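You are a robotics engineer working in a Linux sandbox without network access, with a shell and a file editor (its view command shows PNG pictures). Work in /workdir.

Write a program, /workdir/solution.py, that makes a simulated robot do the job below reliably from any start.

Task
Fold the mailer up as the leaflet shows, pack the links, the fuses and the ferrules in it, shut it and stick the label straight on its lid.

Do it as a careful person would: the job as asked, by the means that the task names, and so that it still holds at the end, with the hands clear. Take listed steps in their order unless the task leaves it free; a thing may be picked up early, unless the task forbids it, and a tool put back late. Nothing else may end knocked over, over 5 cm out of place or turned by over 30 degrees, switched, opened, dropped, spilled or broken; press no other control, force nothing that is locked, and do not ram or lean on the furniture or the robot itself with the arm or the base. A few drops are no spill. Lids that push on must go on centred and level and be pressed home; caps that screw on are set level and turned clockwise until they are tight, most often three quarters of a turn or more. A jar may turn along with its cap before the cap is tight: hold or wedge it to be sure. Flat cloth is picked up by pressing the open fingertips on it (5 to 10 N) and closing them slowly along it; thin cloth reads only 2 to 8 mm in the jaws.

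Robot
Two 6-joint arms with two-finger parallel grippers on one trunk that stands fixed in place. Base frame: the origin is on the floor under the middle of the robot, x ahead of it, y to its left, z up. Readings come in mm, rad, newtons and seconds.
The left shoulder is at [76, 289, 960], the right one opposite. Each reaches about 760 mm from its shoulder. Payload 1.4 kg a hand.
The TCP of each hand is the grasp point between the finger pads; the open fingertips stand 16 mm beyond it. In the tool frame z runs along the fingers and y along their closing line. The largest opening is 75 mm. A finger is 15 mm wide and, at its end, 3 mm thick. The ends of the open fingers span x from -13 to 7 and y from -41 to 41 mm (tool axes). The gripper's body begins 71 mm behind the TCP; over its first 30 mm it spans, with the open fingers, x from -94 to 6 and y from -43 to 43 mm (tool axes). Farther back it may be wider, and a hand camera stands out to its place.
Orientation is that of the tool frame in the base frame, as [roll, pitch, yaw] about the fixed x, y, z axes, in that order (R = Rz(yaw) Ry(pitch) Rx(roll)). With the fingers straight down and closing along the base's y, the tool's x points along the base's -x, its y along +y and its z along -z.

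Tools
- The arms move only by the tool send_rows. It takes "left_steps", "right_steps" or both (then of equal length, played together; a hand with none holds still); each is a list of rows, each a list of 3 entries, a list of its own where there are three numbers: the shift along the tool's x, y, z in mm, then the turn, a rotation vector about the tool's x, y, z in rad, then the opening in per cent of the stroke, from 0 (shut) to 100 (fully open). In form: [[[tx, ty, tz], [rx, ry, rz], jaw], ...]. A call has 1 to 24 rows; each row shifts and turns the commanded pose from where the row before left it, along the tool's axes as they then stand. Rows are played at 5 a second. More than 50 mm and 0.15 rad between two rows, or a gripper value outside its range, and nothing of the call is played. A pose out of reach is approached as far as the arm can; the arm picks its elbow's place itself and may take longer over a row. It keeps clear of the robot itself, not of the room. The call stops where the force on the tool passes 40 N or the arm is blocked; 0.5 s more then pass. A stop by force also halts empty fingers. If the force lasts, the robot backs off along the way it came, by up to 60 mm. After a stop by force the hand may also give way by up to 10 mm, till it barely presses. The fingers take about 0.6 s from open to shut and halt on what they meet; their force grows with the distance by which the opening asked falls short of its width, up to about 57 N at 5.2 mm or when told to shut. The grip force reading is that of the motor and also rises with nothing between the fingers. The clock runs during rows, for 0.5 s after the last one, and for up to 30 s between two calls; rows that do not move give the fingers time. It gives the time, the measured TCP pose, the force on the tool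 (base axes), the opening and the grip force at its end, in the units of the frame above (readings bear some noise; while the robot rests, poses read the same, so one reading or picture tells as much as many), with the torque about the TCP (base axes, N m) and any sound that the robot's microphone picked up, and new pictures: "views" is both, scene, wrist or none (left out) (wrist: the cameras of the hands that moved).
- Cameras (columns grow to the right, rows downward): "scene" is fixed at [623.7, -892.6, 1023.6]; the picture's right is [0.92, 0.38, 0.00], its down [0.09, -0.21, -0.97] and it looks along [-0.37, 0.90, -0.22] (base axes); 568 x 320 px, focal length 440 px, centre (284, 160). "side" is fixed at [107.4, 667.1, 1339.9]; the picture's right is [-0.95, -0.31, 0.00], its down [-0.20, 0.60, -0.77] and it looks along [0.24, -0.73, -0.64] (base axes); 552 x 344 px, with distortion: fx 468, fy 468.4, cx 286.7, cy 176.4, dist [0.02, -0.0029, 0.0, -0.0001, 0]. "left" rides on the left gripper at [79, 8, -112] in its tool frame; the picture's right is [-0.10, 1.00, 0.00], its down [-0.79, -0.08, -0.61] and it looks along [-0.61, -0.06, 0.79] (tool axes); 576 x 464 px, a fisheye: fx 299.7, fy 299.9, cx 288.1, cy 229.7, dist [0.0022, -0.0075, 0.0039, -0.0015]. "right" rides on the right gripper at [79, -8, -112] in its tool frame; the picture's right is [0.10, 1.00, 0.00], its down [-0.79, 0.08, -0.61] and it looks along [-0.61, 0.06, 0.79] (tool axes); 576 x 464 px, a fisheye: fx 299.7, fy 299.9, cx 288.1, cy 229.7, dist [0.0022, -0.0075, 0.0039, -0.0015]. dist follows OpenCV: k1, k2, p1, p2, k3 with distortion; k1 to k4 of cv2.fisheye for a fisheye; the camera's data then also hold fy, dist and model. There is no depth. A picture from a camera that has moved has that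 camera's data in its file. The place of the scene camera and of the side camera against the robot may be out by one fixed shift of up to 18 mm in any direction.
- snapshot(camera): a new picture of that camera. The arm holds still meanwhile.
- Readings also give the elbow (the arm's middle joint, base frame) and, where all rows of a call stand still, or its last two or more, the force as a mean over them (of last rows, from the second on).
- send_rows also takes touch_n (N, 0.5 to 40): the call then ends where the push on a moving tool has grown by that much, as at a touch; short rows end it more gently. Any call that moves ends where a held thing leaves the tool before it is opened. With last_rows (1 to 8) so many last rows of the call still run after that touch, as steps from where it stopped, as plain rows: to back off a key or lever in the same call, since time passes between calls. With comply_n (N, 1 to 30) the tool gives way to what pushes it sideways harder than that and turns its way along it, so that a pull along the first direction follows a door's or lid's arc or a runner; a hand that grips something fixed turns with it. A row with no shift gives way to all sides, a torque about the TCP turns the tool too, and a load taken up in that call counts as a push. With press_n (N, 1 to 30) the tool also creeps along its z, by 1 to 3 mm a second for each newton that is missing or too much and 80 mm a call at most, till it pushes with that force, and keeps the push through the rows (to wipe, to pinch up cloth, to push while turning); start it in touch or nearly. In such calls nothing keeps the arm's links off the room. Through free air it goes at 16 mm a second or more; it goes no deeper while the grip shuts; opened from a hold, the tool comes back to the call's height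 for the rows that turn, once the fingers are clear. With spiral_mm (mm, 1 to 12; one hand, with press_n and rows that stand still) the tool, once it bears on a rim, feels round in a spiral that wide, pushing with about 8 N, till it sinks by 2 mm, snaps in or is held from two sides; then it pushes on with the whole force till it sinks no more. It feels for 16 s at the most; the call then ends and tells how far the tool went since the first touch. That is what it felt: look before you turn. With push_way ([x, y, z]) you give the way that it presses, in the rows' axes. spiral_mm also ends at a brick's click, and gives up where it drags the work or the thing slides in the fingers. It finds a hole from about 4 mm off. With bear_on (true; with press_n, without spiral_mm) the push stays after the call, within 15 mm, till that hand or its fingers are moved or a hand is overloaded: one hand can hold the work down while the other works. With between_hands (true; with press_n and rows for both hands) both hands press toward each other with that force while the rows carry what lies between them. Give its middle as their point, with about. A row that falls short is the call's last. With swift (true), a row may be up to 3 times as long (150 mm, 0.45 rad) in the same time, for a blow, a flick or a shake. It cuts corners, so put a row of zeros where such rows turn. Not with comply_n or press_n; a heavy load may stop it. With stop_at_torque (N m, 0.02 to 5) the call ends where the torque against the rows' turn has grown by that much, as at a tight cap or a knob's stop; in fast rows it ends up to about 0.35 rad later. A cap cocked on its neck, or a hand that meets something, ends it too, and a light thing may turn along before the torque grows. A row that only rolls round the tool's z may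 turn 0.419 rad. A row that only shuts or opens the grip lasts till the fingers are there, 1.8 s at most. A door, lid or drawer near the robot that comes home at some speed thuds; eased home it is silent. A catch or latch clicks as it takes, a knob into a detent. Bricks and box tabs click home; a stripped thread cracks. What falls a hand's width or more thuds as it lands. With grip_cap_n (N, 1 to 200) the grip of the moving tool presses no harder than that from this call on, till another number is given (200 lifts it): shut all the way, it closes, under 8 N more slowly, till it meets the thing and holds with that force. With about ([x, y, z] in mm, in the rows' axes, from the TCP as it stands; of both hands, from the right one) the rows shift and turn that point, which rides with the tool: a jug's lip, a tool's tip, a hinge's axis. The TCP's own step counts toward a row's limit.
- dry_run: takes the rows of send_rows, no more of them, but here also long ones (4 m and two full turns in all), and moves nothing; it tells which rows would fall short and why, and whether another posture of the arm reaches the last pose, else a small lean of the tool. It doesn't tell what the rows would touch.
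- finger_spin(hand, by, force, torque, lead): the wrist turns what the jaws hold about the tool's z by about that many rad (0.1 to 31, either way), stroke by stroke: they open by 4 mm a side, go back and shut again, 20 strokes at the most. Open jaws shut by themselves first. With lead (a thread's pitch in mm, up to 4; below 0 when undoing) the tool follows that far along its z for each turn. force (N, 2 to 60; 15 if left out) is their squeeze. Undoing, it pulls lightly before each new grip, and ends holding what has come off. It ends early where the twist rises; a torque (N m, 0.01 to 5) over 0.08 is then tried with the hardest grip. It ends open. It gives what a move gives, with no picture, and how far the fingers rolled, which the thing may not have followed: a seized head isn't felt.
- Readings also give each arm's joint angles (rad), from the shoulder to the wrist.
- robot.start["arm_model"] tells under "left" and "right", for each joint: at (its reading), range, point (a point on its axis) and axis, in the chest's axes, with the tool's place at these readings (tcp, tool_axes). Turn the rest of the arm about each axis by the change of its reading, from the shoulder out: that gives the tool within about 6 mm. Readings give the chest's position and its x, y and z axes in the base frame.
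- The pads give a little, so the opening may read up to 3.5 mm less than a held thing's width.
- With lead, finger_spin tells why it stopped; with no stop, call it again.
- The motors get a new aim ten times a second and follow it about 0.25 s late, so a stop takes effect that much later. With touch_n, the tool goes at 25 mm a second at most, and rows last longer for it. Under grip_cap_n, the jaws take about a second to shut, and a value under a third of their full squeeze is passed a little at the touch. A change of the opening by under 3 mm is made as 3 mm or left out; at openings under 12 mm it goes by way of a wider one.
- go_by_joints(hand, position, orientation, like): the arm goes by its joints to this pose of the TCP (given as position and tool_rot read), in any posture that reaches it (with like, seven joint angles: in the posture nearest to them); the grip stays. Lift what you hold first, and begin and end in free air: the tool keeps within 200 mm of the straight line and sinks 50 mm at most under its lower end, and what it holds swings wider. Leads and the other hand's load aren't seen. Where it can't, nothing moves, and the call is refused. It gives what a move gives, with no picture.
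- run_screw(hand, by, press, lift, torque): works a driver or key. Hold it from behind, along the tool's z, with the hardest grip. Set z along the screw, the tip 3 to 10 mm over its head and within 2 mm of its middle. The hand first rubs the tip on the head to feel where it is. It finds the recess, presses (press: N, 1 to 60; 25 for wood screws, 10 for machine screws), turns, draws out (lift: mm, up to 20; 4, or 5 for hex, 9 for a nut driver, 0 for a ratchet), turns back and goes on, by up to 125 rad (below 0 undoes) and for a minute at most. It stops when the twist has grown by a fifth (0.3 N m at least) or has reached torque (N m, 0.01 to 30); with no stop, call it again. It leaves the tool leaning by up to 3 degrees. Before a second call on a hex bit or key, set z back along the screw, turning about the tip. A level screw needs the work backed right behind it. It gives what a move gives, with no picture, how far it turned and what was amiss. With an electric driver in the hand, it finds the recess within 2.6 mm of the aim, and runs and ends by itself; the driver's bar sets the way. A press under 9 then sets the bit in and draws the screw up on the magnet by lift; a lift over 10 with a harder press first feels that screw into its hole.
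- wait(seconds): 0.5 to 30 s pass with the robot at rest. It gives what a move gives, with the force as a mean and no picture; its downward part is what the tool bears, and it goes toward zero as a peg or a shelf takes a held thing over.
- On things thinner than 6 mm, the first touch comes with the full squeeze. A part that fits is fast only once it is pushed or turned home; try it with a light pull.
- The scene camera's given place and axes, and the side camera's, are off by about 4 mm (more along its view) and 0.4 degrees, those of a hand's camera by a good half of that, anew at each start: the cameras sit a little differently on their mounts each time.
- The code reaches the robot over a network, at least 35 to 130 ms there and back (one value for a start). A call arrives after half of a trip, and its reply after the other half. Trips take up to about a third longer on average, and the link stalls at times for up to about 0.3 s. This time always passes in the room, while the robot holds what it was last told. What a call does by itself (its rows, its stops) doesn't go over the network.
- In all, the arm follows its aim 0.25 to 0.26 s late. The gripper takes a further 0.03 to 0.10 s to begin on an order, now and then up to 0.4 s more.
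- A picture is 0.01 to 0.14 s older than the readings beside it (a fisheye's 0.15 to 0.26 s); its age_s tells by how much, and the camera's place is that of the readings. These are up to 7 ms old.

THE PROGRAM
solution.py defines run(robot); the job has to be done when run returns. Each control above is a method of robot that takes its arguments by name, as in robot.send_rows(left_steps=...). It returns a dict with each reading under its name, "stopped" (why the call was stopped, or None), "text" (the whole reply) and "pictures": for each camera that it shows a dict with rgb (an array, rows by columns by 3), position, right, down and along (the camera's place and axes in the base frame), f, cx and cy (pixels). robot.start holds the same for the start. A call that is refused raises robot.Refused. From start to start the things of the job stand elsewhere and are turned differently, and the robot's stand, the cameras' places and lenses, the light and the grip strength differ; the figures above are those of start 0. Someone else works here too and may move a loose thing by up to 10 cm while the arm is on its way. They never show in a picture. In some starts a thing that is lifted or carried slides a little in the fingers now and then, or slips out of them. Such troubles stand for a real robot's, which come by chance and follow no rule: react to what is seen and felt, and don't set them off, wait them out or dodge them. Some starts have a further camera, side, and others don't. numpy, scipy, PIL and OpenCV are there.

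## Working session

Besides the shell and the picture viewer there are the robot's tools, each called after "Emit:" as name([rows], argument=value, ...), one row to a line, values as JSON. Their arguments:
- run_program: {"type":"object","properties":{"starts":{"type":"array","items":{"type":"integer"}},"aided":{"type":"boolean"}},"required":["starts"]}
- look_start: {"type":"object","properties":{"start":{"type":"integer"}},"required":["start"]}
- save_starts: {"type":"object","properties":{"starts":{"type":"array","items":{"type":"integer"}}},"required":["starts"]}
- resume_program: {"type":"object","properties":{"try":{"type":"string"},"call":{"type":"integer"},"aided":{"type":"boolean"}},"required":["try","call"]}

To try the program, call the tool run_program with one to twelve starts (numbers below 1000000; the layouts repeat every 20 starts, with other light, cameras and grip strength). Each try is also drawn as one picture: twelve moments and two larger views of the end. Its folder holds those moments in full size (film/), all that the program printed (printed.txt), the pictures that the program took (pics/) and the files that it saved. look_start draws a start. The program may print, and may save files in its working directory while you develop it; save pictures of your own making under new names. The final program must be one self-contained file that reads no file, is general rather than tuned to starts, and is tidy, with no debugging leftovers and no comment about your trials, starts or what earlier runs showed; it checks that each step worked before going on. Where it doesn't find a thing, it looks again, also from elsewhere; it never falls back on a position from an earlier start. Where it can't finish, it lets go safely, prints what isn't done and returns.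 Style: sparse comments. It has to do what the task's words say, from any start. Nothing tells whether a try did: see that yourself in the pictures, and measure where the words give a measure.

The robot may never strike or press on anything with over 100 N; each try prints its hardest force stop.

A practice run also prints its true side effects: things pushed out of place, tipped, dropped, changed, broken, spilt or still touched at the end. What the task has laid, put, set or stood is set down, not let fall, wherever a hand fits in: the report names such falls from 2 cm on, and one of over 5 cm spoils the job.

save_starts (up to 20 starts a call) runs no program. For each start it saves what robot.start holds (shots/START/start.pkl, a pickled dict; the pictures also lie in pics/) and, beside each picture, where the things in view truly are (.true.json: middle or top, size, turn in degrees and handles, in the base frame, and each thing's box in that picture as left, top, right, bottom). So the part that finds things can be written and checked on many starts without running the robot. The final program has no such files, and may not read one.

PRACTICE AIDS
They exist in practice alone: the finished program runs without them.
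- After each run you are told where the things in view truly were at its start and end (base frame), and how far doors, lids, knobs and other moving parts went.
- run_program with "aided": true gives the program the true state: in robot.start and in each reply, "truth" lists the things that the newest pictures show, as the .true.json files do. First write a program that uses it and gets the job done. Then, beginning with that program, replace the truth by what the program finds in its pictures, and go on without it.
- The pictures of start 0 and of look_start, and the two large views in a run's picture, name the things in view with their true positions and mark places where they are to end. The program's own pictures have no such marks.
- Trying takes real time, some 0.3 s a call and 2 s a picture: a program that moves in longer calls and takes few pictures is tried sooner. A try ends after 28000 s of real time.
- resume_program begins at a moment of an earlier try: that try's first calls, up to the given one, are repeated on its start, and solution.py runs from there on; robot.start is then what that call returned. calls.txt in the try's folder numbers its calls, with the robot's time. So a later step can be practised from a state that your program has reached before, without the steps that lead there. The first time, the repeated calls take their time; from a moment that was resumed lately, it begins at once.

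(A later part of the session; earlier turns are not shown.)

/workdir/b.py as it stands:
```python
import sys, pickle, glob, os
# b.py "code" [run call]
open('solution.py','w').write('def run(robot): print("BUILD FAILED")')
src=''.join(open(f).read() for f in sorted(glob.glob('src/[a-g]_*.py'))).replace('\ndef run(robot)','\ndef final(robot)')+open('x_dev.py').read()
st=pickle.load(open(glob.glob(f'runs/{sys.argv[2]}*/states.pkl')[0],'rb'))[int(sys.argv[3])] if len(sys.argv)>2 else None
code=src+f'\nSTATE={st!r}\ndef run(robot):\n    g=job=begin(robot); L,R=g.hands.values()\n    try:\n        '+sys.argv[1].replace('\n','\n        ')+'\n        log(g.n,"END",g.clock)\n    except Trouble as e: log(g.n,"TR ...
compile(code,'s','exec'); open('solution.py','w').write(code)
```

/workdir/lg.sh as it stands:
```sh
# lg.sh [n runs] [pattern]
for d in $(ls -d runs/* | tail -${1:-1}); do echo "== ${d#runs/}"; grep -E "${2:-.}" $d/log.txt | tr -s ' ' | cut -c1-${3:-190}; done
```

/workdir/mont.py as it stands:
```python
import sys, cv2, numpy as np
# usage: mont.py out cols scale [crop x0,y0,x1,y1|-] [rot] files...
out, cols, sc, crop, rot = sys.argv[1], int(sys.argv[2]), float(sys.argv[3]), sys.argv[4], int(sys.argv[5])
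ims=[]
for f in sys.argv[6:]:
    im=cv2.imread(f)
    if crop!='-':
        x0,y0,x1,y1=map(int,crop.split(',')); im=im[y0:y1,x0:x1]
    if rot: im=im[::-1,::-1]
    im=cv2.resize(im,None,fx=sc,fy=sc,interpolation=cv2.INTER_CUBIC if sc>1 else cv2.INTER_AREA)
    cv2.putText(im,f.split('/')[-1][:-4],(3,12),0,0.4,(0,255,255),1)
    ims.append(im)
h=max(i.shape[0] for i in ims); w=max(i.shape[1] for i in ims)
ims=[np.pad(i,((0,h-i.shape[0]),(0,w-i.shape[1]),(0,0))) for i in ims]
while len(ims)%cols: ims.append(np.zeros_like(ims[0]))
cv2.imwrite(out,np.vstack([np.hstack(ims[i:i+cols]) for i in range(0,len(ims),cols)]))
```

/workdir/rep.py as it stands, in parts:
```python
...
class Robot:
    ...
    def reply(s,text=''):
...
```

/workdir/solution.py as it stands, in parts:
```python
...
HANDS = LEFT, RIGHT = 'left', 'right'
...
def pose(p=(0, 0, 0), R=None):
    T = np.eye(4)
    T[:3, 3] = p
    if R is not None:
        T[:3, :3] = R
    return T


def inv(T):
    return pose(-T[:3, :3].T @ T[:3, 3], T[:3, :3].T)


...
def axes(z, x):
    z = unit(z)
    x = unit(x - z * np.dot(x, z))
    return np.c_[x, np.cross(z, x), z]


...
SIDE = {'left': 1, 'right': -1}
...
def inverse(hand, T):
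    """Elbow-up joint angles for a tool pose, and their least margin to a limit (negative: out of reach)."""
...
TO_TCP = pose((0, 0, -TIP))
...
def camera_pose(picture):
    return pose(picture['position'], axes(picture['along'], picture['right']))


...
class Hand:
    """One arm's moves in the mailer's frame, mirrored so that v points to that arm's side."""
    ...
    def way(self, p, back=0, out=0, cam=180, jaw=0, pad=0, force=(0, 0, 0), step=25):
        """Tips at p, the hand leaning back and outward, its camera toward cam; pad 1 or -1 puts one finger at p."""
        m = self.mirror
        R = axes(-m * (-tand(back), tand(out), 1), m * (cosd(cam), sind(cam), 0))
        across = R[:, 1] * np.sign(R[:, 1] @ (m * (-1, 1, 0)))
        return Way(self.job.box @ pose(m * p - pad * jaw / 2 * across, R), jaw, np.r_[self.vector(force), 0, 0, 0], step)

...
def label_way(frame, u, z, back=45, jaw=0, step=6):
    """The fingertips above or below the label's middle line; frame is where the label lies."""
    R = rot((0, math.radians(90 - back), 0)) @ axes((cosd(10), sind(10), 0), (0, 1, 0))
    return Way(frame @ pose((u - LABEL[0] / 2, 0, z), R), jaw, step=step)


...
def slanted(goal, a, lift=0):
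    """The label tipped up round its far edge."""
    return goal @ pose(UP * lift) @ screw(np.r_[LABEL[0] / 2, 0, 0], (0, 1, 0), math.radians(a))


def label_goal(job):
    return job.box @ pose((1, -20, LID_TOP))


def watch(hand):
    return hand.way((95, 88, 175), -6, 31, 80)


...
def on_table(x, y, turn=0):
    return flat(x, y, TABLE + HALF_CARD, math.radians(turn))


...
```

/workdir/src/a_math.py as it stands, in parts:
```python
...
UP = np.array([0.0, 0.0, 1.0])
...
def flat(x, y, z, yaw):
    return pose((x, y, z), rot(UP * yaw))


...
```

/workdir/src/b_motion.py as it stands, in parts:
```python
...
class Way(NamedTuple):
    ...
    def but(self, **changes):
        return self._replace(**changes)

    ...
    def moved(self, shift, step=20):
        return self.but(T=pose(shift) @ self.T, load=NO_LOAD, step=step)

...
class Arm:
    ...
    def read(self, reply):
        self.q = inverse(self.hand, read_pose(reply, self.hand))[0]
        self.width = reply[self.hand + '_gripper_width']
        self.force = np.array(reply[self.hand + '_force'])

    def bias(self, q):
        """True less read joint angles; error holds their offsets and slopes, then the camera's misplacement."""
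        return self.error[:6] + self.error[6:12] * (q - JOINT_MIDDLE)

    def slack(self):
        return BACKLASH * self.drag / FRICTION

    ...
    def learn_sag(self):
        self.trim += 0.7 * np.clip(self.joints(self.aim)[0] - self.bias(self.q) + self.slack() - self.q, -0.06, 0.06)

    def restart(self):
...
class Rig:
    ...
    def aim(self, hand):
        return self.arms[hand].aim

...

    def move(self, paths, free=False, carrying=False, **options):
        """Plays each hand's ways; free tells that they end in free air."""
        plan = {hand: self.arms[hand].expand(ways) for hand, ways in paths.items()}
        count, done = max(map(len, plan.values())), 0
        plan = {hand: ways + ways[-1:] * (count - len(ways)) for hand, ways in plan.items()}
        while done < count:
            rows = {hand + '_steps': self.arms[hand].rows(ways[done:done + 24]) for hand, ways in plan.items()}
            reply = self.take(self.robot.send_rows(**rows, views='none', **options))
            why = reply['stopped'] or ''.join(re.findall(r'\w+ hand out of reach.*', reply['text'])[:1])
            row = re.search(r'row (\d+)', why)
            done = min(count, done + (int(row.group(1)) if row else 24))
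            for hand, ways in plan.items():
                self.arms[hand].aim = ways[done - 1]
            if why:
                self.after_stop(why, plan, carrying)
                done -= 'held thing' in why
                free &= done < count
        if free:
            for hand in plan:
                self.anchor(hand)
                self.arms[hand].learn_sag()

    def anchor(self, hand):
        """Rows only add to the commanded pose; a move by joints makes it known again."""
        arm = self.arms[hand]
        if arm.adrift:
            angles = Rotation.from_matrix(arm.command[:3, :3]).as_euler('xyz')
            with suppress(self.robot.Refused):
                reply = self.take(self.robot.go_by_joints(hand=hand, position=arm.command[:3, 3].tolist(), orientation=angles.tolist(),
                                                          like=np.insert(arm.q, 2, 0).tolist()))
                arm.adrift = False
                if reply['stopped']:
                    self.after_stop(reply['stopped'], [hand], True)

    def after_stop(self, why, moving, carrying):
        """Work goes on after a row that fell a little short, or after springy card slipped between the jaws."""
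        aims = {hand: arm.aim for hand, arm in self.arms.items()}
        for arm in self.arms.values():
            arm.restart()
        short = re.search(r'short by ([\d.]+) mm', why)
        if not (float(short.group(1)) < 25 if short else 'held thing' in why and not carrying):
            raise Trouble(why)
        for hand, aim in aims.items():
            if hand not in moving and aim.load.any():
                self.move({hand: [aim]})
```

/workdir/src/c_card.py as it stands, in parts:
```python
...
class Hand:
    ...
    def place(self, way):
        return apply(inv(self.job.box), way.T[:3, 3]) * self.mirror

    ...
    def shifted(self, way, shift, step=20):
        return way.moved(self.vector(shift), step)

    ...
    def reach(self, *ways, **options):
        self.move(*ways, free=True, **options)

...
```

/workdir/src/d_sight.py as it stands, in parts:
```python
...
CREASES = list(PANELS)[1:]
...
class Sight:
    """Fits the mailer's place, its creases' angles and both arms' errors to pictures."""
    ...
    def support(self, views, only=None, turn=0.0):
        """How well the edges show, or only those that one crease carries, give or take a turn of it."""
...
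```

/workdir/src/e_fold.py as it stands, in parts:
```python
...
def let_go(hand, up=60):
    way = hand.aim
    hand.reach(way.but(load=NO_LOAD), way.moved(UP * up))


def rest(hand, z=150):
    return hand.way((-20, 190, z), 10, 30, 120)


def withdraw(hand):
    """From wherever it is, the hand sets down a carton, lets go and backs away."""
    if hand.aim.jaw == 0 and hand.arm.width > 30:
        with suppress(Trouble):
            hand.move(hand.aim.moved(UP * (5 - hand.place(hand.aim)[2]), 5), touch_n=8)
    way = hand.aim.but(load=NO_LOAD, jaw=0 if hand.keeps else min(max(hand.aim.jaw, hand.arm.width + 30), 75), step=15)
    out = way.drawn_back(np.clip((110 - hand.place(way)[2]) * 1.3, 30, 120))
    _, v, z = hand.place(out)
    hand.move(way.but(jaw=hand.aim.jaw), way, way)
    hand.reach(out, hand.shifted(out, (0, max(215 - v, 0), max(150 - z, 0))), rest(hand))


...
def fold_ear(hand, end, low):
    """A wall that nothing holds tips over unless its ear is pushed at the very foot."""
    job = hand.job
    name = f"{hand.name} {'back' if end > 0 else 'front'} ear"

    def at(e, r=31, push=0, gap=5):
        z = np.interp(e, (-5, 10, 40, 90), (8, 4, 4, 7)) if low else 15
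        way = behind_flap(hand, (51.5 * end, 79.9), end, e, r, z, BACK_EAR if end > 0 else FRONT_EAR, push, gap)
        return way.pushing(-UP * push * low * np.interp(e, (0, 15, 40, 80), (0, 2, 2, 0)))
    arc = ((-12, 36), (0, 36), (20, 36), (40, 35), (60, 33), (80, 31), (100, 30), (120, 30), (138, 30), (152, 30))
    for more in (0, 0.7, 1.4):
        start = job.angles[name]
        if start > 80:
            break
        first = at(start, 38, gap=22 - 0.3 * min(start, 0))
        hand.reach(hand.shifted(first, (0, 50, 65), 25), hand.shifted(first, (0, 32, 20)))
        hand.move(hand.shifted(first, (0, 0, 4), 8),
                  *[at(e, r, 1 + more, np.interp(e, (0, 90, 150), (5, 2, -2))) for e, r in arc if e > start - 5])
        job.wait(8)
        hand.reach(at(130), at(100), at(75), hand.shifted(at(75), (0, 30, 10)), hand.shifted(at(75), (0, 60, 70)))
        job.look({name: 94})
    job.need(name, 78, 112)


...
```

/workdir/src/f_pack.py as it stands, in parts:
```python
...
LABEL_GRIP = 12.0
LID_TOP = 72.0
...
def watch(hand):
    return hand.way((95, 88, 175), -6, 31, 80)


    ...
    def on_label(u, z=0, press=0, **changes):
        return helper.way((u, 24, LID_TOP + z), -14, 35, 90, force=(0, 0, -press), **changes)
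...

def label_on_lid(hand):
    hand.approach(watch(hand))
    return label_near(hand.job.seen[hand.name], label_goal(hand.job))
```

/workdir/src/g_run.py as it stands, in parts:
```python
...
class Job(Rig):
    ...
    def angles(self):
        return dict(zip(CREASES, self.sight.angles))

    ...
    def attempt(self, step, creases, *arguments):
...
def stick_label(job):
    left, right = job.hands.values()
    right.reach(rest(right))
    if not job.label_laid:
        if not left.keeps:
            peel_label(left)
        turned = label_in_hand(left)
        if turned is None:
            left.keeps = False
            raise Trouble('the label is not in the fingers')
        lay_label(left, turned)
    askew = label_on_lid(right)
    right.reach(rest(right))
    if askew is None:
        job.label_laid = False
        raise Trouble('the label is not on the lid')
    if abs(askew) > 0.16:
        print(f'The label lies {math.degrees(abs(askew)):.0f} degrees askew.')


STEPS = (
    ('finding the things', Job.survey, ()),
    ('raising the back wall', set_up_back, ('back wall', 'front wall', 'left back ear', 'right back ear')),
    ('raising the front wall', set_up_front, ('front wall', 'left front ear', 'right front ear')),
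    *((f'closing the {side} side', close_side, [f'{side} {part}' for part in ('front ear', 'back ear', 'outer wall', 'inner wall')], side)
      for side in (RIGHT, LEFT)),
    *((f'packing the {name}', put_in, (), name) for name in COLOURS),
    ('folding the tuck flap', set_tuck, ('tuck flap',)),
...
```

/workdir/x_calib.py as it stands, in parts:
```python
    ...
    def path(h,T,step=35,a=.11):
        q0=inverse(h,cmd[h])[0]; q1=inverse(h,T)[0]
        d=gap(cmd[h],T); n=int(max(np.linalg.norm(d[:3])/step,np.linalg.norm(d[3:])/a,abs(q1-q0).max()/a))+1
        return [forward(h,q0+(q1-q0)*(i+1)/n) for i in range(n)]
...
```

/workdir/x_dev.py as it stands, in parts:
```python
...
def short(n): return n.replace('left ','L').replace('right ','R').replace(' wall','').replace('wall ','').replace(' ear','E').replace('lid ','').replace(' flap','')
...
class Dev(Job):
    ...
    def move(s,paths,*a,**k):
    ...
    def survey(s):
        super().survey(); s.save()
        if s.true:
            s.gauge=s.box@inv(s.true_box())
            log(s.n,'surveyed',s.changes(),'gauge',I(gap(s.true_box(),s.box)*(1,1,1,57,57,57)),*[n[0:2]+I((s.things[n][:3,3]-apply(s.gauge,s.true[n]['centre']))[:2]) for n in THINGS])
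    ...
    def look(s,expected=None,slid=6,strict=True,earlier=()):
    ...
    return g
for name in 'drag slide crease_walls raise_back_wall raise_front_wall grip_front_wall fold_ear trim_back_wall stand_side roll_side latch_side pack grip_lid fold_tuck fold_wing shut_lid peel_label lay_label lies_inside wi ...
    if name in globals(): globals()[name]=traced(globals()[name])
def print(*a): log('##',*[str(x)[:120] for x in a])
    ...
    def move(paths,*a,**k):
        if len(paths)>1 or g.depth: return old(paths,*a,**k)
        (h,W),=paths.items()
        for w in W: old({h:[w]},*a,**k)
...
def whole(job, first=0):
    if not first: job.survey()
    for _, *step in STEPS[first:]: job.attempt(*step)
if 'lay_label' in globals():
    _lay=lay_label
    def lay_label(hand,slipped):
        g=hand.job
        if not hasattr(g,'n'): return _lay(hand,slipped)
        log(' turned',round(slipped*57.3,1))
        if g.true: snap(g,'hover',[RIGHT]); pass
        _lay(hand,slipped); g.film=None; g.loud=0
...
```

```bash
cd /workdir && python3 - <<'EOF'
import json,glob,numpy as np,sys
sys.path.insert(0,'.')
from solution import *
np.set_printoptions(precision=2,suppress=True,linewidth=170)
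import pickle
for n in ('443_right','499_right','523_right','550_right','498_left','522_left'):
    d=json.load(open(f'runs/138_start100/pics/{n}.json')); h=n.split('_')[1]
    mount=pose((79,8*SIDE[h],-112),axes((-.61,-.06*SIDE[h],.79),(-.1*SIDE[h],1,0)))
    T=camera_pose(d)@inv(mount); print(n,T[:3,3],*inverse(h,T))
class J: pass
for y in (40,0,-40,-85,-120):
  for x in (350,385,410,450):
    j=J(); j.arms={h:None for h in HANDS}; j.box=on_table(x,y,-5)
    r=Hand(j,RIGHT); l=Hand(j,LEFT)
    out=[inverse(RIGHT,watch(r).T@TO_TCP)[1], inverse(RIGHT,r.way((27,24,72),-14,35,90).T@TO_TCP)[1],inverse(RIGHT,r.way((-31,24,72),-14,35,90).T@TO_TCP)[1],
      inverse(LEFT,label_way(slanted(label_goal(j),47,25),12,0,92).T@TO_TCP)[1], inverse(LEFT,label_way(slanted(label_goal(j),7,0),12,0,59).T@TO_TCP)[1]]
    print(x,y,np.array(out), inverse(RIGHT,watch(r).T@TO_TCP)[0])
EOF
```

```text
443_right [ 419.26 -190.34  878.41] [ 0.15  0.46  1.69  0.89  1.04 -0.83] 0.6477457251942587
499_right [ 508.47 -109.31  896.47] [ 0.3   1.05  0.6   1.53  1.02 -1.45] 0.005712263919402494
523_right [ 503.66 -120.95  899.16] [ 0.28  1.01  0.65  1.52  1.03 -1.37] 0.01728224924851962
550_right [ 477.93 -199.11  904.31] [ 0.12  0.73  1.13  1.35  1.02 -1.48] 0.18575527289343108
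498_left [405.66 -32.83 870.38] [ 1.04  0.86  1.27  0.79  2.34 -0.5 ] 0.7422357329108435
522_left [352.78 -42.7  846.78] [ 1.17  0.86  1.42  0.72  2.46 -0.31] 0.6480644250995704
350 40 [0.57 0.94 0.97 0.77 0.64] [ 0.46  0.56  1.4   0.97  1.06 -1.15]
385 40 [0.46 0.86 0.95 0.8  0.67] [ 0.42  0.7   1.17  1.08  1.06 -1.18]
410 40 [0.36 0.76 0.94 0.81 0.7 ] [ 0.4   0.82  0.95  1.18  1.05 -1.21]
450 40 [-0.11  0.39  0.83  0.85  0.74] [ 0.37  1.2   0.24  1.53  1.05 -1.24]
350 0 [0.54 0.92 0.94 0.76 0.64] [ 0.37  0.51  1.47  0.99  1.05 -1.25]
385 0 [0.44 0.85 0.93 0.78 0.66] [ 0.34  0.65  1.25  1.09  1.04 -1.28]
410 0 [0.35 0.76 0.93 0.8  0.68] [ 0.32  0.77  1.05  1.18  1.04 -1.3 ]
450 0 [0.03 0.59 0.83 0.83 0.71] [ 0.3   1.05  0.54  1.43  1.04 -1.33]
350 -40 [0.5  0.91 0.92 0.75 0.63] [ 0.27  0.47  1.52  1.03  1.03 -1.35]
385 -40 [0.41 0.82 0.91 0.77 0.65] [ 0.25  0.61  1.3   1.12  1.03 -1.38]
410 -40 [0.33 0.74 0.91 0.78 0.66] [ 0.24  0.73  1.12  1.21  1.03 -1.4 ]
450 -40 [0.12 0.58 0.8  0.79 0.69] [ 0.22  0.98  0.67  1.41  1.03 -1.42]
350 -85 [0.44 0.87 0.9  0.59 0.63] [ 0.16  0.45  1.55  1.09  1.02 -1.48]
385 -85 [0.36 0.77 0.9  0.49 0.64] [ 0.15  0.6   1.33  1.18  1.02 -1.5 ]
410 -85 [0.28 0.69 0.87 0.4  0.65] [ 0.14  0.71  1.15  1.25  1.02 -1.51]
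450 -85 [0.09 0.55 0.76 0.2  0.64] [ 0.13  0.95  0.73  1.44  1.02 -1.52]
350 -120 [0.39 0.81 0.89 0.09 0.4 ] [ 0.07  0.45  1.55  1.15  1.02 -1.59]
385 -120 [ 0.31  0.72  0.88 -0.01  0.35] [ 0.06  0.6   1.33  1.23  1.02 -1.6 ]
410 -120 [ 0.23  0.64  0.82 -0.11  0.29] [ 0.06  0.71  1.15  1.3   1.02 -1.6 ]
450 -120 [ 0.05  0.5   0.71 -0.3   0.15] [ 0.06  0.95  0.73  1.49  1.02 -1.61]
```

```bash
cd /workdir && cat > rec.py <<'EOF'
# rec.py run: picture numbers with the robot's time
import sys,glob,os
d=sys.argv[1]
S=[l.split() for l in open(d+'/calls.txt') if 'snapshot' in l]
P=sorted((int(os.path.basename(f).split('_')[0]),os.path.basename(f)[:-4]) for f in glob.glob(d+'/pics/*.png') if not os.path.basename(f).startswith('000'))
lo,hi=float(sys.argv[2]),float(sys.argv[3])
print(' '.join(f'{p[1][:-4].rstrip("_")}{p[1].split("_")[1][0]}@{s[0]}/{float(s[1]):.0f}' for p,s in zip(P,S) if lo<=float(s[1])<=hi))
EOF
python3 rec.py runs/138_start100 0 720; echo; python3 rec.py runs/138_start103 470 720; python3 - <<'EOF'
import pickle,glob,numpy as np
np.set_printoptions(precision=3,suppress=True,linewidth=170)
for h in ('left','right'):
    T=[]
    for f in glob.glob('/workdir/runs/136_*/states.pkl'):
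        for n,s in pickle.load(open(f,'rb')).items(): T.append(pickle.loads(s)[1][h]['trim'])
    print(h,np.percentile(T,[0,1,50,99,100],axis=0))
EOF
```

```text
005l@4/6 006_rr@5/6 008l@7/9 009_rr@8/9 012l@10/12 013_rr@11/12 015l@13/16 016_rr@14/16 019l@16/31 020_rr@17/31 024l@20/37 025_rr@21/37 027l@23/39 028_rr@24/40 030l@26/41 031_rr@27/42 034l@29/44 035_rr@30/44 039l@33/47 040_rr@34/47 049l@41/61 050_rr@42/61 054l@45/67 055_rr@46/67 069l@56/97 070_rr@57/97 072l@59/99 073_rr@60/99 081l@66/118 082_rr@67/118 096l@77/154 097_rr@78/154 100l@80/159 101_rr@81/159 104l@84/163 105_rr@85/164 108l@87/167 109_rr@88/168 111l@90/170 112_rr@91/170 114l@93/172 115_rr@94/172 118l@96/177 119_rr@97/177 133l@108/216 134_rr@109/216 136l@111/220 137_rr@112/220 149l@122/252 150_rr@123/252 157l@129/268 158_rr@130/269 160l@132/270 161_rr@133/271 163l@135/275 164_rr@136/275 175l@145/307 176_rr@146/307 181l@150/320 182_rr@151/320 191l@159/337 192_rr@160/337 197l@164/348 198_rr@165/348 209l@175/375 210_rr@176/375 216l@181/385 217_rr@182/385 221l@186/394 222_rr@187/394 231l@195/420 232_rr@196/421 238l@201/444 239_rr@202/444 248l@210/461 249_rr@211/462 253l@215/473 254_rr@216/473 265l@226/500 266_rr@227/500 268l@229/503 269_rr@230/503 276l@236/515 277_rr@237/515 280_rr@240/520 282_rr@242/522 287l@247/533 288_rr@248/534 295l@254/542 296_rr@255/543 298l@257/544 299_rr@258/544 302_rr@261/549 305_rr@264/551 307_rr@266/552 309_rr@268/554 311_rr@270/555 313_rr@272/557 319l@277/570 320_rr@278/570 326l@284/578 327_rr@285/578 329l@287/579 330_rr@288/579 333_rr@291/584 336_rr@294/586 338_rr@296/588 344l@301/601 345_rr@302/601 351l@308/609 352_rr@309/609 355l@312/616 356_rr@313/616 365l@321/635 366_rr@322/635 371l@327/646 372_rr@328/646 381l@336/673 382_rr@337/673 387l@342/685 388_rr@343/685 397l@351/712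 398_rr@352/712

258l@220/487 259_rr@221/487 261l@223/490 262_rr@224/490 269l@230/502 270_rr@231/502 273_rr@234/507 275_rr@236/509 280l@241/520 281_rr@242/520 288l@248/529 289_rr@249/529 291l@251/530 292_rr@252/530 295_rr@255/535 297_rr@257/537 302l@262/549 303_rr@263/549 310l@269/557 311_rr@270/557 313l@272/558 314_rr@273/558 317_rr@276/563 319_rr@278/565 331l@289/585 332_rr@290/586 334l@292/587 335_rr@293/587 337l@295/590 338_rr@296/590 341_rr@299/596 343_rr@301/597 348l@306/609 349_rr@307/609 356l@313/616 357_rr@314/617 361l@318/624 362_rr@319/624 366l@323/632 367_rr@324/632 372l@329/642 373_rr@330/643 382l@338/662 383_rr@339/662 388l@344/672 389_rr@345/672 398l@353/698 399_rr@354/698 404l@359/710 405_rr@360/710
left [[-0.006 -0.015 -0.013 -0.018 -0.013 -0.011]
 [-0.005 -0.01  -0.01  -0.012 -0.01  -0.008]
 [ 0.001 -0.002 -0.001 -0.001  0.     0.001]
 [ 0.005  0.006  0.008  0.009  0.007  0.01 ]
 [ 0.009  0.011  0.013  0.015  0.015  0.013]]
right [[-0.008 -0.016 -0.022 -0.02  -0.012 -0.014]
 [-0.005 -0.016 -0.017 -0.012 -0.008 -0.009]
 [ 0.    -0.001 -0.002  0.    -0.     0.   ]
 [ 0.006  0.009  0.013  0.013  0.006  0.01 ]
 [ 0.01   0.016  0.02   0.019  0.012  0.012]]
```

```bash
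cd /workdir && P=runs/138_start100/pics; Q=runs/138_start103/pics; python3 mont.py v/a.png 4 0.62 - 1 $P/081_left.png $P/082_right.png $P/096_left.png $P/097_right.png $P/100_left.png $P/101_right.png $P/104_left.png $P/105_right.png $Q/317_right.png $Q/319_right.png $Q/331_left.png $Q/332_right.png $Q/338_right.png $Q/343_right.png $Q/349_right.png $Q/357_right.png; sed -n 276,290p runs/138_start103/calls.txt | tr '\n' ';'
```

```text
276 563.4 s snapshot;277 564.7 s send_rows;278 564.8 s snapshot;279 567.9 s send_rows;280 570.7 s send_rows;281 572.9 s send_rows;282 574.6 s send_rows;283 576.4 s send_rows;284 577.2 s go_by_joints;285 578.8 s send_rows;286 583.0 s send_rows;287 583.7 s go_by_joints;288 585.3 s send_rows;289 585.4 s snapshot;290 585.5 s snapshot;
```

View /workdir/v/a.png

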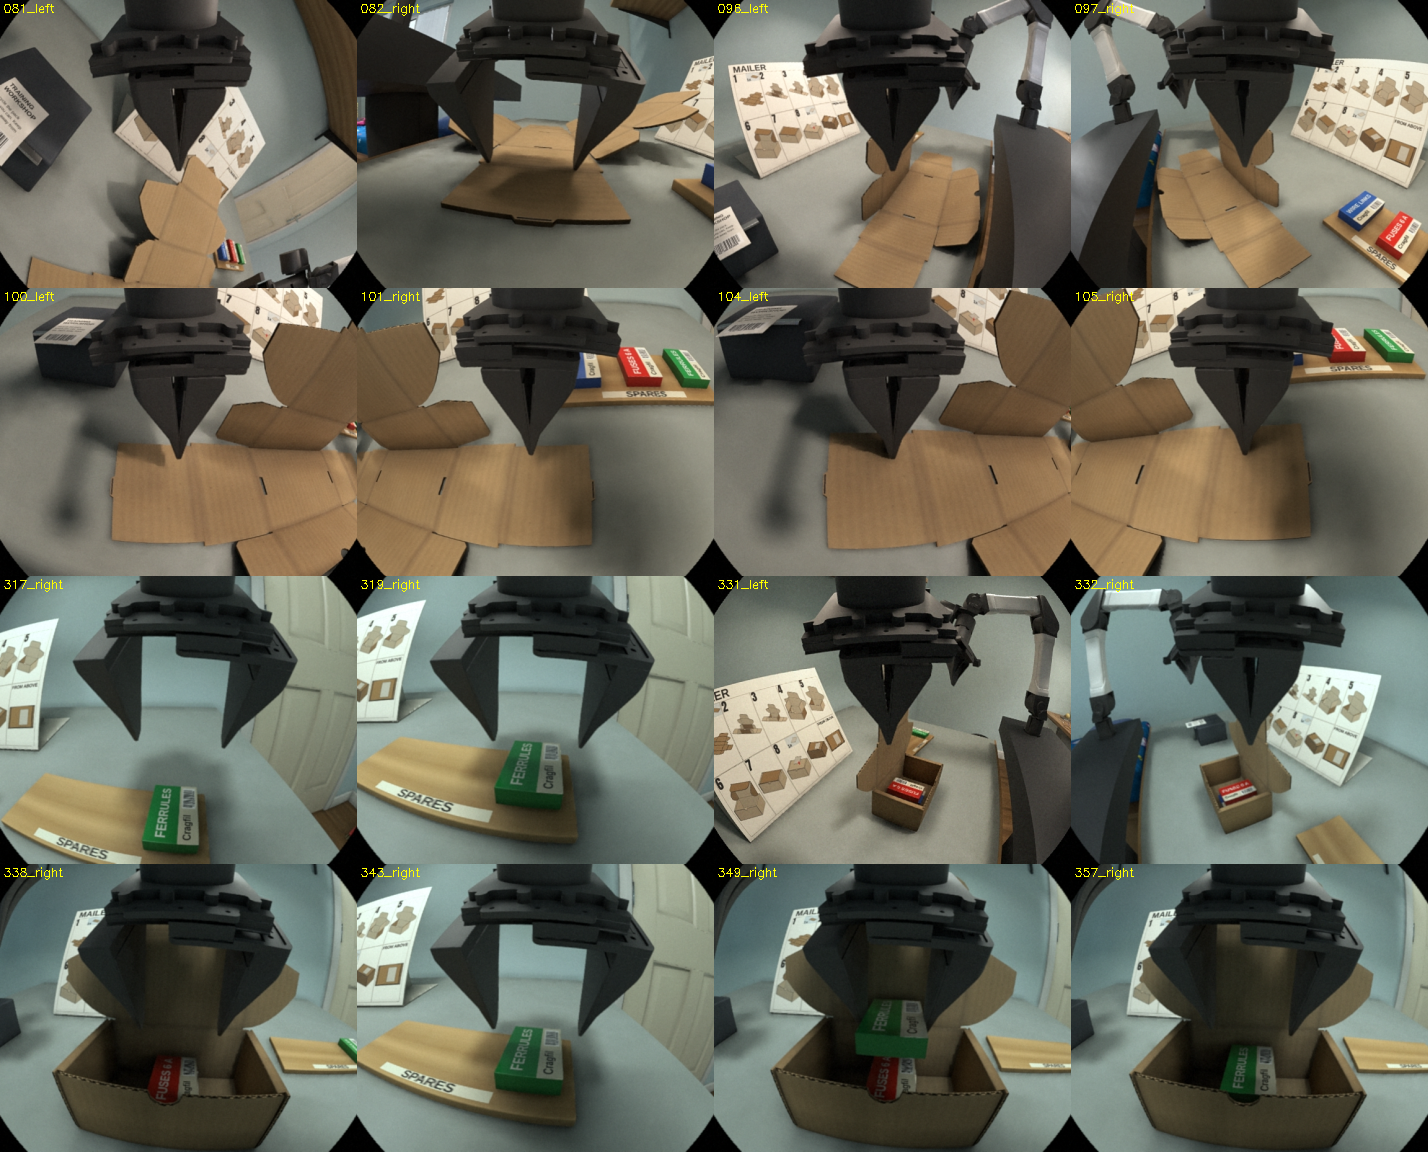

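```bash
cd /workdir && P=runs/138_start100/pics; python3 mont.py v/a.png 4 0.62 - 1 $P/136_left.png $P/137_right.png $P/149_left.png $P/150_right.png $P/157_left.png $P/158_right.png $P/160_left.png $P/161_right.png $P/163_left.png $P/164_right.png $P/175_left.png $P/176_right.png; sed -n 110,134p runs/138_start100/calls.txt | awk '{printf "%s:%s:%s  ", $1,$2,substr($4,1,4)}'; grep -h -A12 "grip_front_wall l" runs/136_start20/log.txt | head -16 | cut -c1-150
```

```text
110:220.0:send  111:220.2:snap  112:220.3:snap  113:224.2:send  114:226.3:send  115:227.1:send  116:229.9:send  117:232.0:send  118:237.4:send  119:238.8:send  120:247.4:wait  121:251.4:send  122:251.6:snap  123:251.7:snap  124:255.6:send  125:260.1:send  126:261.9:send  127:266.8:send  128:268.4:send  129:268.5:snap  130:268.7:snap  131:270.3:send  132:270.5:snap  133:270.6:snap  134:274.9:send  128 grip_front_wall l t=217
 131 look | e2,6,0
134 slide l t=227
136 fold_ear r 1 True t=231
 143 look box374,11,-2,0 back=79 RbackE=97 | e2,6,1 RbackE-3(18)
144 fold_ear r -1 False t=252
 151 look RfrontE=100 | e3,6,1 RfrontE-8(6)
152 trim_back_wall r t=276
 157 look back=90 | e3,7,1 back-1(149)
 163 look back=83 | e3,7,1 back-0(132)
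 169 look back=89 | e2,7,1 back-1(132)
171 stand_side r t=308
 179 look Rinner=25 | e2,5,1 Rinner-0(22)
--
371 grip_front_wall l t=644
 374 look | e2,5,0 FIT0.27 Ltop+6 Linner-6
```

View /workdir/v/a.png

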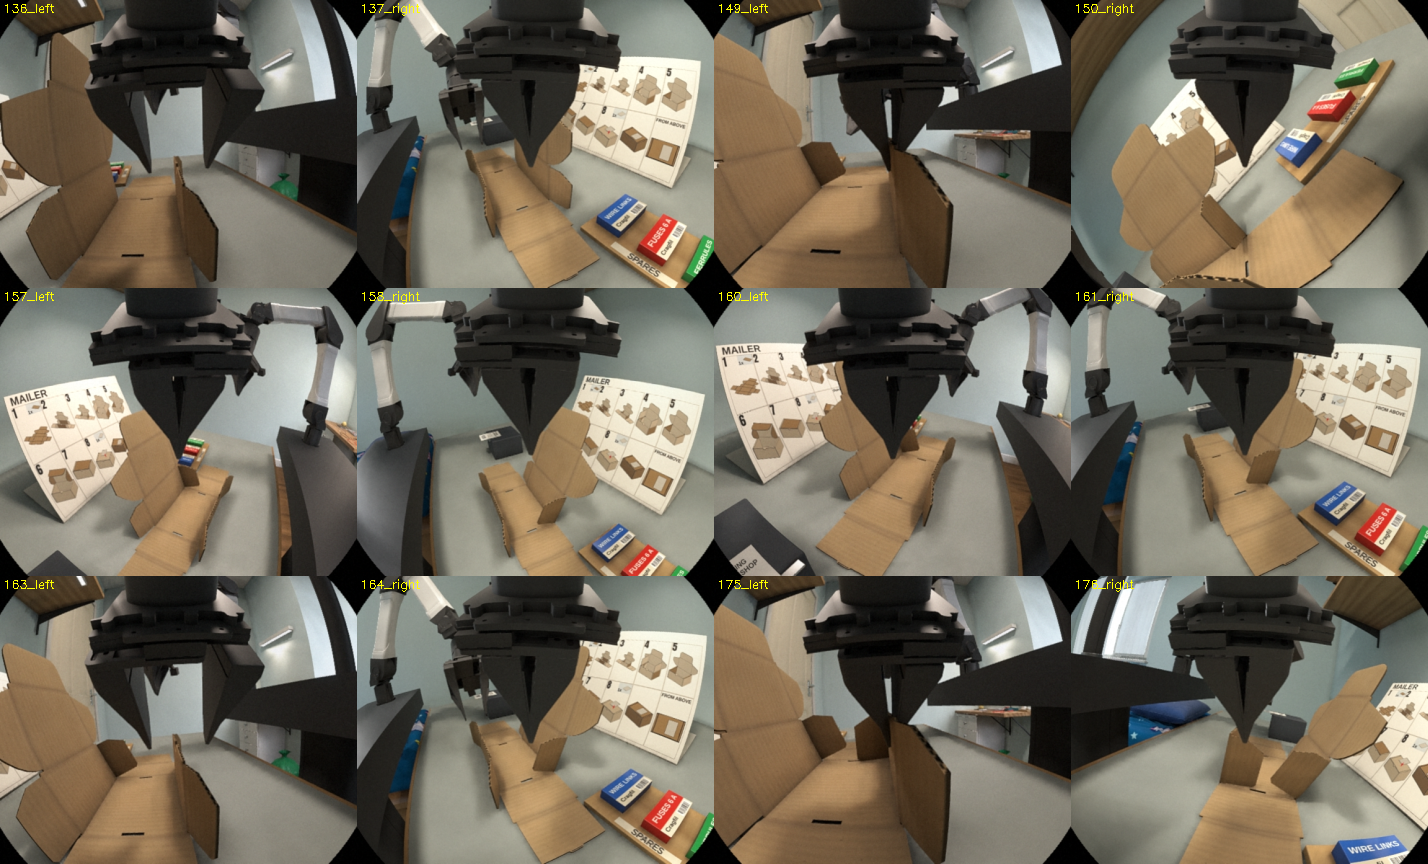

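```bash
cd /workdir && python3 - <<'EOF'
def sub(f, a, b):
    s = open(f).read()
    assert s.count(a) == 1, (f, a, s.count(a))
    open(f, 'w').write(s.replace(a, b))
B, E, F, G = 'src/b_motion.py', 'src/e_fold.py', 'src/f_pack.py', 'src/g_run.py'
sub(B, '''        self.trim += 0.7 * np.clip(self.joints(self.aim)[0] - self.bias(self.q) + self.slack() - self.q, -0.06, 0.06)
''', '''        short = self.joints(self.aim)[0] - self.bias(self.q) + self.slack() - self.q
        self.trim = np.clip(self.trim + 0.7 * short, -0.024, 0.024)
''')
sub(B, '''    def move(self, paths, free=False, carrying=False, **options):
        """Plays each hand's ways; free tells that they end in free air."""''',
'''    def move(self, paths, free=False, carrying=False, leeway=25, **options):
        """Plays each hand's ways; free tells that they end in free air, leeway by how many mm a row may fall short."""''')
sub(B, "self.after_stop(why, plan, carrying)", "self.after_stop(why, plan, carrying, leeway)")
sub(B, "self.after_stop(reply['stopped'], [hand], True)", "self.after_stop(reply['stopped'], [hand], True, 25)")
sub(B, "def after_stop(self, why, moving, carrying):", "def after_stop(self, why, moving, carrying, leeway):")
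sub(B, "float(short.group(1)) < 25 if", "float(short.group(1)) < leeway if")
sub(E, '''    hand.move(way.but(jaw=hand.aim.jaw), way, way)
    hand.reach(out, hand.shifted(out, (0, max(215 - v, 0), max(150 - z, 0))), rest(hand))''',
'''    hand.move(way.but(jaw=hand.aim.jaw), way, way, leeway=70)
    hand.reach(out, hand.shifted(out, (0, max(215 - v, 0), max(150 - z, 0))), rest(hand), leeway=70)''')
sub(E, '''        job.look({name: 94})
''', '''        job.look({'back wall': job.angles['back wall'] - 5, name: 94} if low else {name: 94})
''')
sub(G, '''    *((f'closing the {side} side', close_side, [f'{side} {part}' for part in ('front ear', 'back ear', 'outer wall', 'inner wall')], side)
      for side in (RIGHT, LEFT)),
''', '''    ('closing the right side', close_side, ('back wall', 'right front ear', 'right back ear', 'right outer wall', 'right inner wall'), RIGHT),
    ('closing the left side', close_side, ('left front ear', 'left back ear', 'left outer wall', 'left inner wall'), LEFT),
''')
sub(F, '''    return hand.way((95, 88, 175), -6, 31, 80)
''', '''    ways = [hand.way((u, 88, 175), back, 31, 80) for u, back in ((95, -6), (85, 0), (72, 6), (55, 12))]
    return max(ways, key=lambda way: min(hand.arm.joints(way)[1], 0.25))
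''')
s = open(F).read()
a, b = s.index('def lay_label'), s.index('def label_on_lid')
s = s[:a] + '''def on_label(hand, u, z=0, press=0, **changes):
    return hand.way((u, 24, LID_TOP + z), -14, 35, 90, force=(0, 0, -press), **changes)


def pin_label(hand):
    if not hand.aim.load.any():
        hand.reach(hand.shifted(on_label(hand, 27), (10, 60, 60)), on_label(hand, 27, 14))
        hand.move(on_label(hand, 27, step=4), on_label(hand, 27, press=6))


def lay_label(hand, turned):
    """The label's far end is set on the lid and held there while the fingers slide out from under the near end."""
    job = hand.job
    goal, undo = label_goal(job), flat(0, 0, 0, np.clip(turned, -0.07, 0.02) - turned)

    def at(a, lift=0, back=45, **changes):
        return label_way(slanted(goal, a, lift) @ undo, LABEL_GRIP, 0, back + a, **changes)
    hand.reach(at(47, 14, step=12))
    hand.move(at(45, -1, step=4), at(30), at(15, back=50), at(7, back=52))
    pin_label(hand.other)
    hand.keeps, job.label_laid = False, True
    opened = at(7, back=52, jaw=12)
    hand.move(opened, hand.shifted(opened, (-25, 0, 0), 4))
    hand.reach(hand.shifted(opened, (-33, 0, 43), 12), rest(hand))


def press_label(hand):
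    pin_label(hand)
    for u in range(17, -35, -12):
        hand.move(hand.aim.moved(UP * 9, 10), on_label(hand, u, 9, step=10), on_label(hand, u, step=4), *[on_label(hand, u, press=7)] * 2)
    let_go(hand)


''' + s[b:]
open(F, 'w').write(s)
sub(G, '''        lay_label(left, turned)
''', '''        lay_label(left, turned)
    press_label(right)
''')
# dev
X = 'x_dev.py'
sub(X, "    if not first: job.survey()\n    for _, *step in STEPS[first:]: job.attempt(*step)", "    if not first: job.attempt(type(job).survey,())\n    for _, *step in STEPS[first+1:]: job.attempt(*step)")
sub(X, "PICS=[]\n", '''PICS=[]
def _swing(self,views,crease):
    name=CREASES[crease]
    tried=np.arange(-42 if 'ear' in name else -6, 94 if name=='lid' else 113 if 'wing' in name else 125, 3.0)
    scores=-0.03*abs(tried-self.angles[crease])
    for k,self.angles[crease] in enumerate(tried): scores[k]+=self.support(views,crease,1.5)[0]
    self.angles[crease]=tried[scores.argmax()]
    vars(self).setdefault('margins',{})[name]=scores.max()-scores[abs(tried-self.angles[crease])>13].max()
Sight.swing=_swing
''')
sub(X, "peel_label lay_label lies_inside", "peel_label lay_label press_label lies_inside")
EOF
cat > t.py <<'EOF'
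class J: pass
class A:
    def __init__(s,h): s.h=h
    def joints(s,w): return inverse(s.h,w.T@TO_TCP)
np.set_printoptions(precision=2)
for y in (60,0,-85):
  for x in (385,410,430,450,470,490):
    j=J(); j.arms={h:A(h) for h in HANDS}; j.box=on_table(x,y,-5)
    r=Hand(j,RIGHT); w=watch(r)
    print(x,y,r.place(w)[0].round(),np.array([r.arm.joints(v)[1] for v in (w,on_label(r,27),r.shifted(on_label(r,27),(10,60,60)),rest(r),rest(r,250))]))
EOF
./r t.py
```

```text
Traceback (most recent call last):
  File "/workdir/t.py", line 5, in <module>
    np.set_printoptions(precision=2)
    ^^
NameError: name 'np' is not defined
```

```bash
cd /workdir && cat r; sed -i '1i exec(open("/workdir/see.py").read())' t.py && ./r t.py; grep -n "lay_label\|shut_lid\|peel_label" runs/136_start20/log.txt
```

```text
#!/bin/bash
cd /workdir; PYTHONPATH=/workdir:$PYTHONPATH python3 "$@"
385 60 95.0 [0.46 0.85 0.64 0.9  0.63]
410 60 95.0 [0.34 0.75 0.55 1.   0.61]
430 60 85.0 [0.51 0.53 0.47 0.99 0.59]
450 60 85.0 [0.27 0.27 0.34 0.96 0.57]
470 60 72.0 [ 0.5  -0.    0.06  0.92  0.54]
490 60 55.0 [ 0.75 -0.29 -0.23  0.89  0.51]
385 0 95.0 [0.44 0.85 0.59 0.86 0.54]
410 0 95.0 [0.35 0.76 0.51 0.93 0.53]
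430 0 95.0 [0.26 0.68 0.44 0.91 0.52]
450 0 85.0 [0.43 0.59 0.36 0.89 0.5 ]
470 0 72.0 [0.6  0.32 0.25 0.86 0.48]
490 0 72.0 [ 0.49  0.03 -0.02  0.83  0.45]
385 -85 95.0 [0.36 0.77 0.47 0.78 0.37]
410 -85 95.0 [0.28 0.69 0.4  0.77 0.38]
430 -85 85.0 [0.44 0.62 0.34 0.76 0.37]
450 -85 85.0 [0.37 0.55 0.26 0.75 0.36]
470 -85 85.0 [0.29 0.46 0.17 0.72 0.34]
490 -85 72.0 [0.48 0.3  0.03 0.7  0.31]
104:405 shut_lid r t=723
107:418 peel_label l t=764
113:436 lay_label l t=790
```

```bash
cd /workdir && python3 b.py "g.fix=0
hold_=lambda z,**k: R.way((0,10,LID_TOP+z),0,30,90,**k)
R.reach(hold_(40),hold_(12)); R.move(hold_(0,step=4),hold_(0,force=(0,0,-10))); R.move(R.aim.but(T=pose((68,10,0))@R.aim.T,step=8)); let_go(R); R.reach(rest(R)); g.look(slid=40,strict=False)
g.attempt(stick_label,())" 136_start20 418
```

```text
(no output)
```

Emit:
resume_program(try="136_start20", call=418, aided=true)

```text
start 20: the program ran to its end; ended at 841 s after 44 calls; force stops 0; side effects: none; picture: runs/139_start20/film.png
truly, at the start (base frame, mm): mailer middle [279.0, 31.0, 721.0], turned -111.0 degrees; links middle [483.0, -191.0, 737.0], turned 5.0 degrees; mailer inside top [283.0, 29.0, 723.0], turned -111.0 degrees; fuses middle [489.0, -269.0, 737.0], turned 5.0 degrees; ferrules middle [495.0, -346.0, 737.0], turned 5.0 degrees; label middle [397.0, 340.0, 795.0], turned -91.0 degrees; mailer front wall middle [198.0, 61.0, 721.0], turned to 0.0 degrees (shut 90.0, open 0.0); mailer left outer wall middle [321.0, 142.0, 721.0], turned to -0.0 degrees (shut 90.0, open 0.0); mailer left front ear middle [235.0, 157.0, 721.0], turned to -0.0 degrees (shut 90.0, open 0.0); mailer back wall middle [361.0, 0.0, 721.0], turned to -0.0 degrees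 (shut 90.0, open 0.0); mailer left back ear middle [395.0, 97.0, 721.0], turned to 0.0 degrees (shut 90.0, open 0.0); mailer left wall top middle [335.0, 178.0, 721.0], turned to -0.0 degrees (shut 90.0, open 0.0); mailer right front ear middle [163.0, -36.0, 721.0], turned to -0.0 degrees (shut 90.0, open 0.0); mailer right outer wall middle [237.0, -81.0, 721.0], turned to -0.0 degrees (shut 90.0, open 0.0); mailer right back ear middle [323.0, -96.0, 721.0], turned to 0.0 degrees (shut 90.0, open 0.0); mailer left inner wall middle [348.0, 214.0, 721.0], turned to -0.0 degrees (shut 90.0, open 0.0)
truly, at the end (base frame, mm): mailer middle [430.0, -8.0, 721.0], turned -90.0 degrees; links middle [428.0, -11.0, 731.0], turned 0.0 degrees; mailer inside top [434.0, -8.0, 723.0], turned -90.0 degrees; fuses middle [423.0, -9.0, 747.0], turned 1.0 degrees; ferrules middle [421.0, -9.0, 763.0], turned 0.0 degrees; label middle [433.0, -31.0, 792.0], turned -92.0 degrees; mailer left wall top middle [430.0, 72.0, 793.0], turned to 85.8 degrees (shut 90.0, open 0.0); mailer right wall top middle [429.0, -88.0, 792.0], turned to 94.5 degrees (shut 90.0, open 0.0); mailer left outer wall middle [430.0, 75.0, 757.0], turned to 89.6 degrees (shut 90.0, open 0.0); mailer right outer wall middle [429.0, -92.0, 757.0], turned to 89.6 degrees (shut 90.0, open 0.0); mailer left front ear middle [401.0, 72.0, 756.0], turned to 89.5 degrees (shut 90.0, open 0.0); mailer right front ear middle [400.0, -88.0, 756.0], turned to 89.5 degrees (shut 90.0, open 0.0); mailer left lid wing middle [432.0, 63.0, 764.0], turned to 91.9 degrees (shut 90.0, open 0.0); mailer left inner wall middle [430.0, 68.0, 758.0], turned to 93.6 degrees (shut 90.0, open 0.0); mailer right lid wing middle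 [432.0, -79.0, 764.0], turned to 92.6 degrees (shut 90.0, open 0.0); mailer right inner wall middle [429.0, -85.0, 757.0], turned to 84.9 degrees (shut 90.0, open 0.0)
truly, parts that move: mailer front wall turns from 90 (shut) to 0 (open) degrees: 0 at the start, 0 to 153.5 on the way, 89.3 at the end; mailer left outer wall turns from 90 (shut) to 0 (open) degrees: -0 at the start, -0 to 90.4 on the way, 89.6 at the end; mailer left front ear turns from 90 (shut) to 0 (open) degrees: -0 at the start, -45.7 to 172 on the way, 89.5 at the end; mailer back wall turns from 90 (shut) to 0 (open) degrees: -0 at the start, -0 to 152.5 on the way, 91.1 at the end; mailer left back ear turns from 90 (shut) to 0 (open) degrees: 0 at the start, -43.6 to 157.4 on the way, 89.5 at the end; mailer left wall top turns from 90 (shut) to 0 (open) degrees: -0 at the start, -0.7 to 85.9 on the way, 85.8 at the end; mailer right front ear turns from 90 (shut) to 0 (open) degrees: -0 at the start, -45.7 to 168.4 on the way, 89.5 at the end; mailer right outer wall turns from 90 (shut) to 0 (open) degrees: -0 at the start, -0.4 to 90.4 on the way, 89.6 at the end
```

```bash
cd /workdir && ./lg.sh 1 . 150
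```

```text
== 139_start20
 425 look box431,-9,0,0 links@-2,-3,10,0,0 | e4,6,0 Ltop+6 Linner-6
427 peel_label l t=778
 429 spot label -2,8,0,2 
 431 spot label -6,9,0,2 
 442 look label@17,-23,119,-91,48 | e2,6,0 Ltop+6
 turned -2.8
 445 snap hover label-tip 16,-8,-23 yaw -91.0 tilt 48 w0.2
445 lay_label l t=804
451 press_label r t=819
 460 look label@3,-23,71,-92,3 | e2,7,0 Ltop+6
462 END 840.9
```

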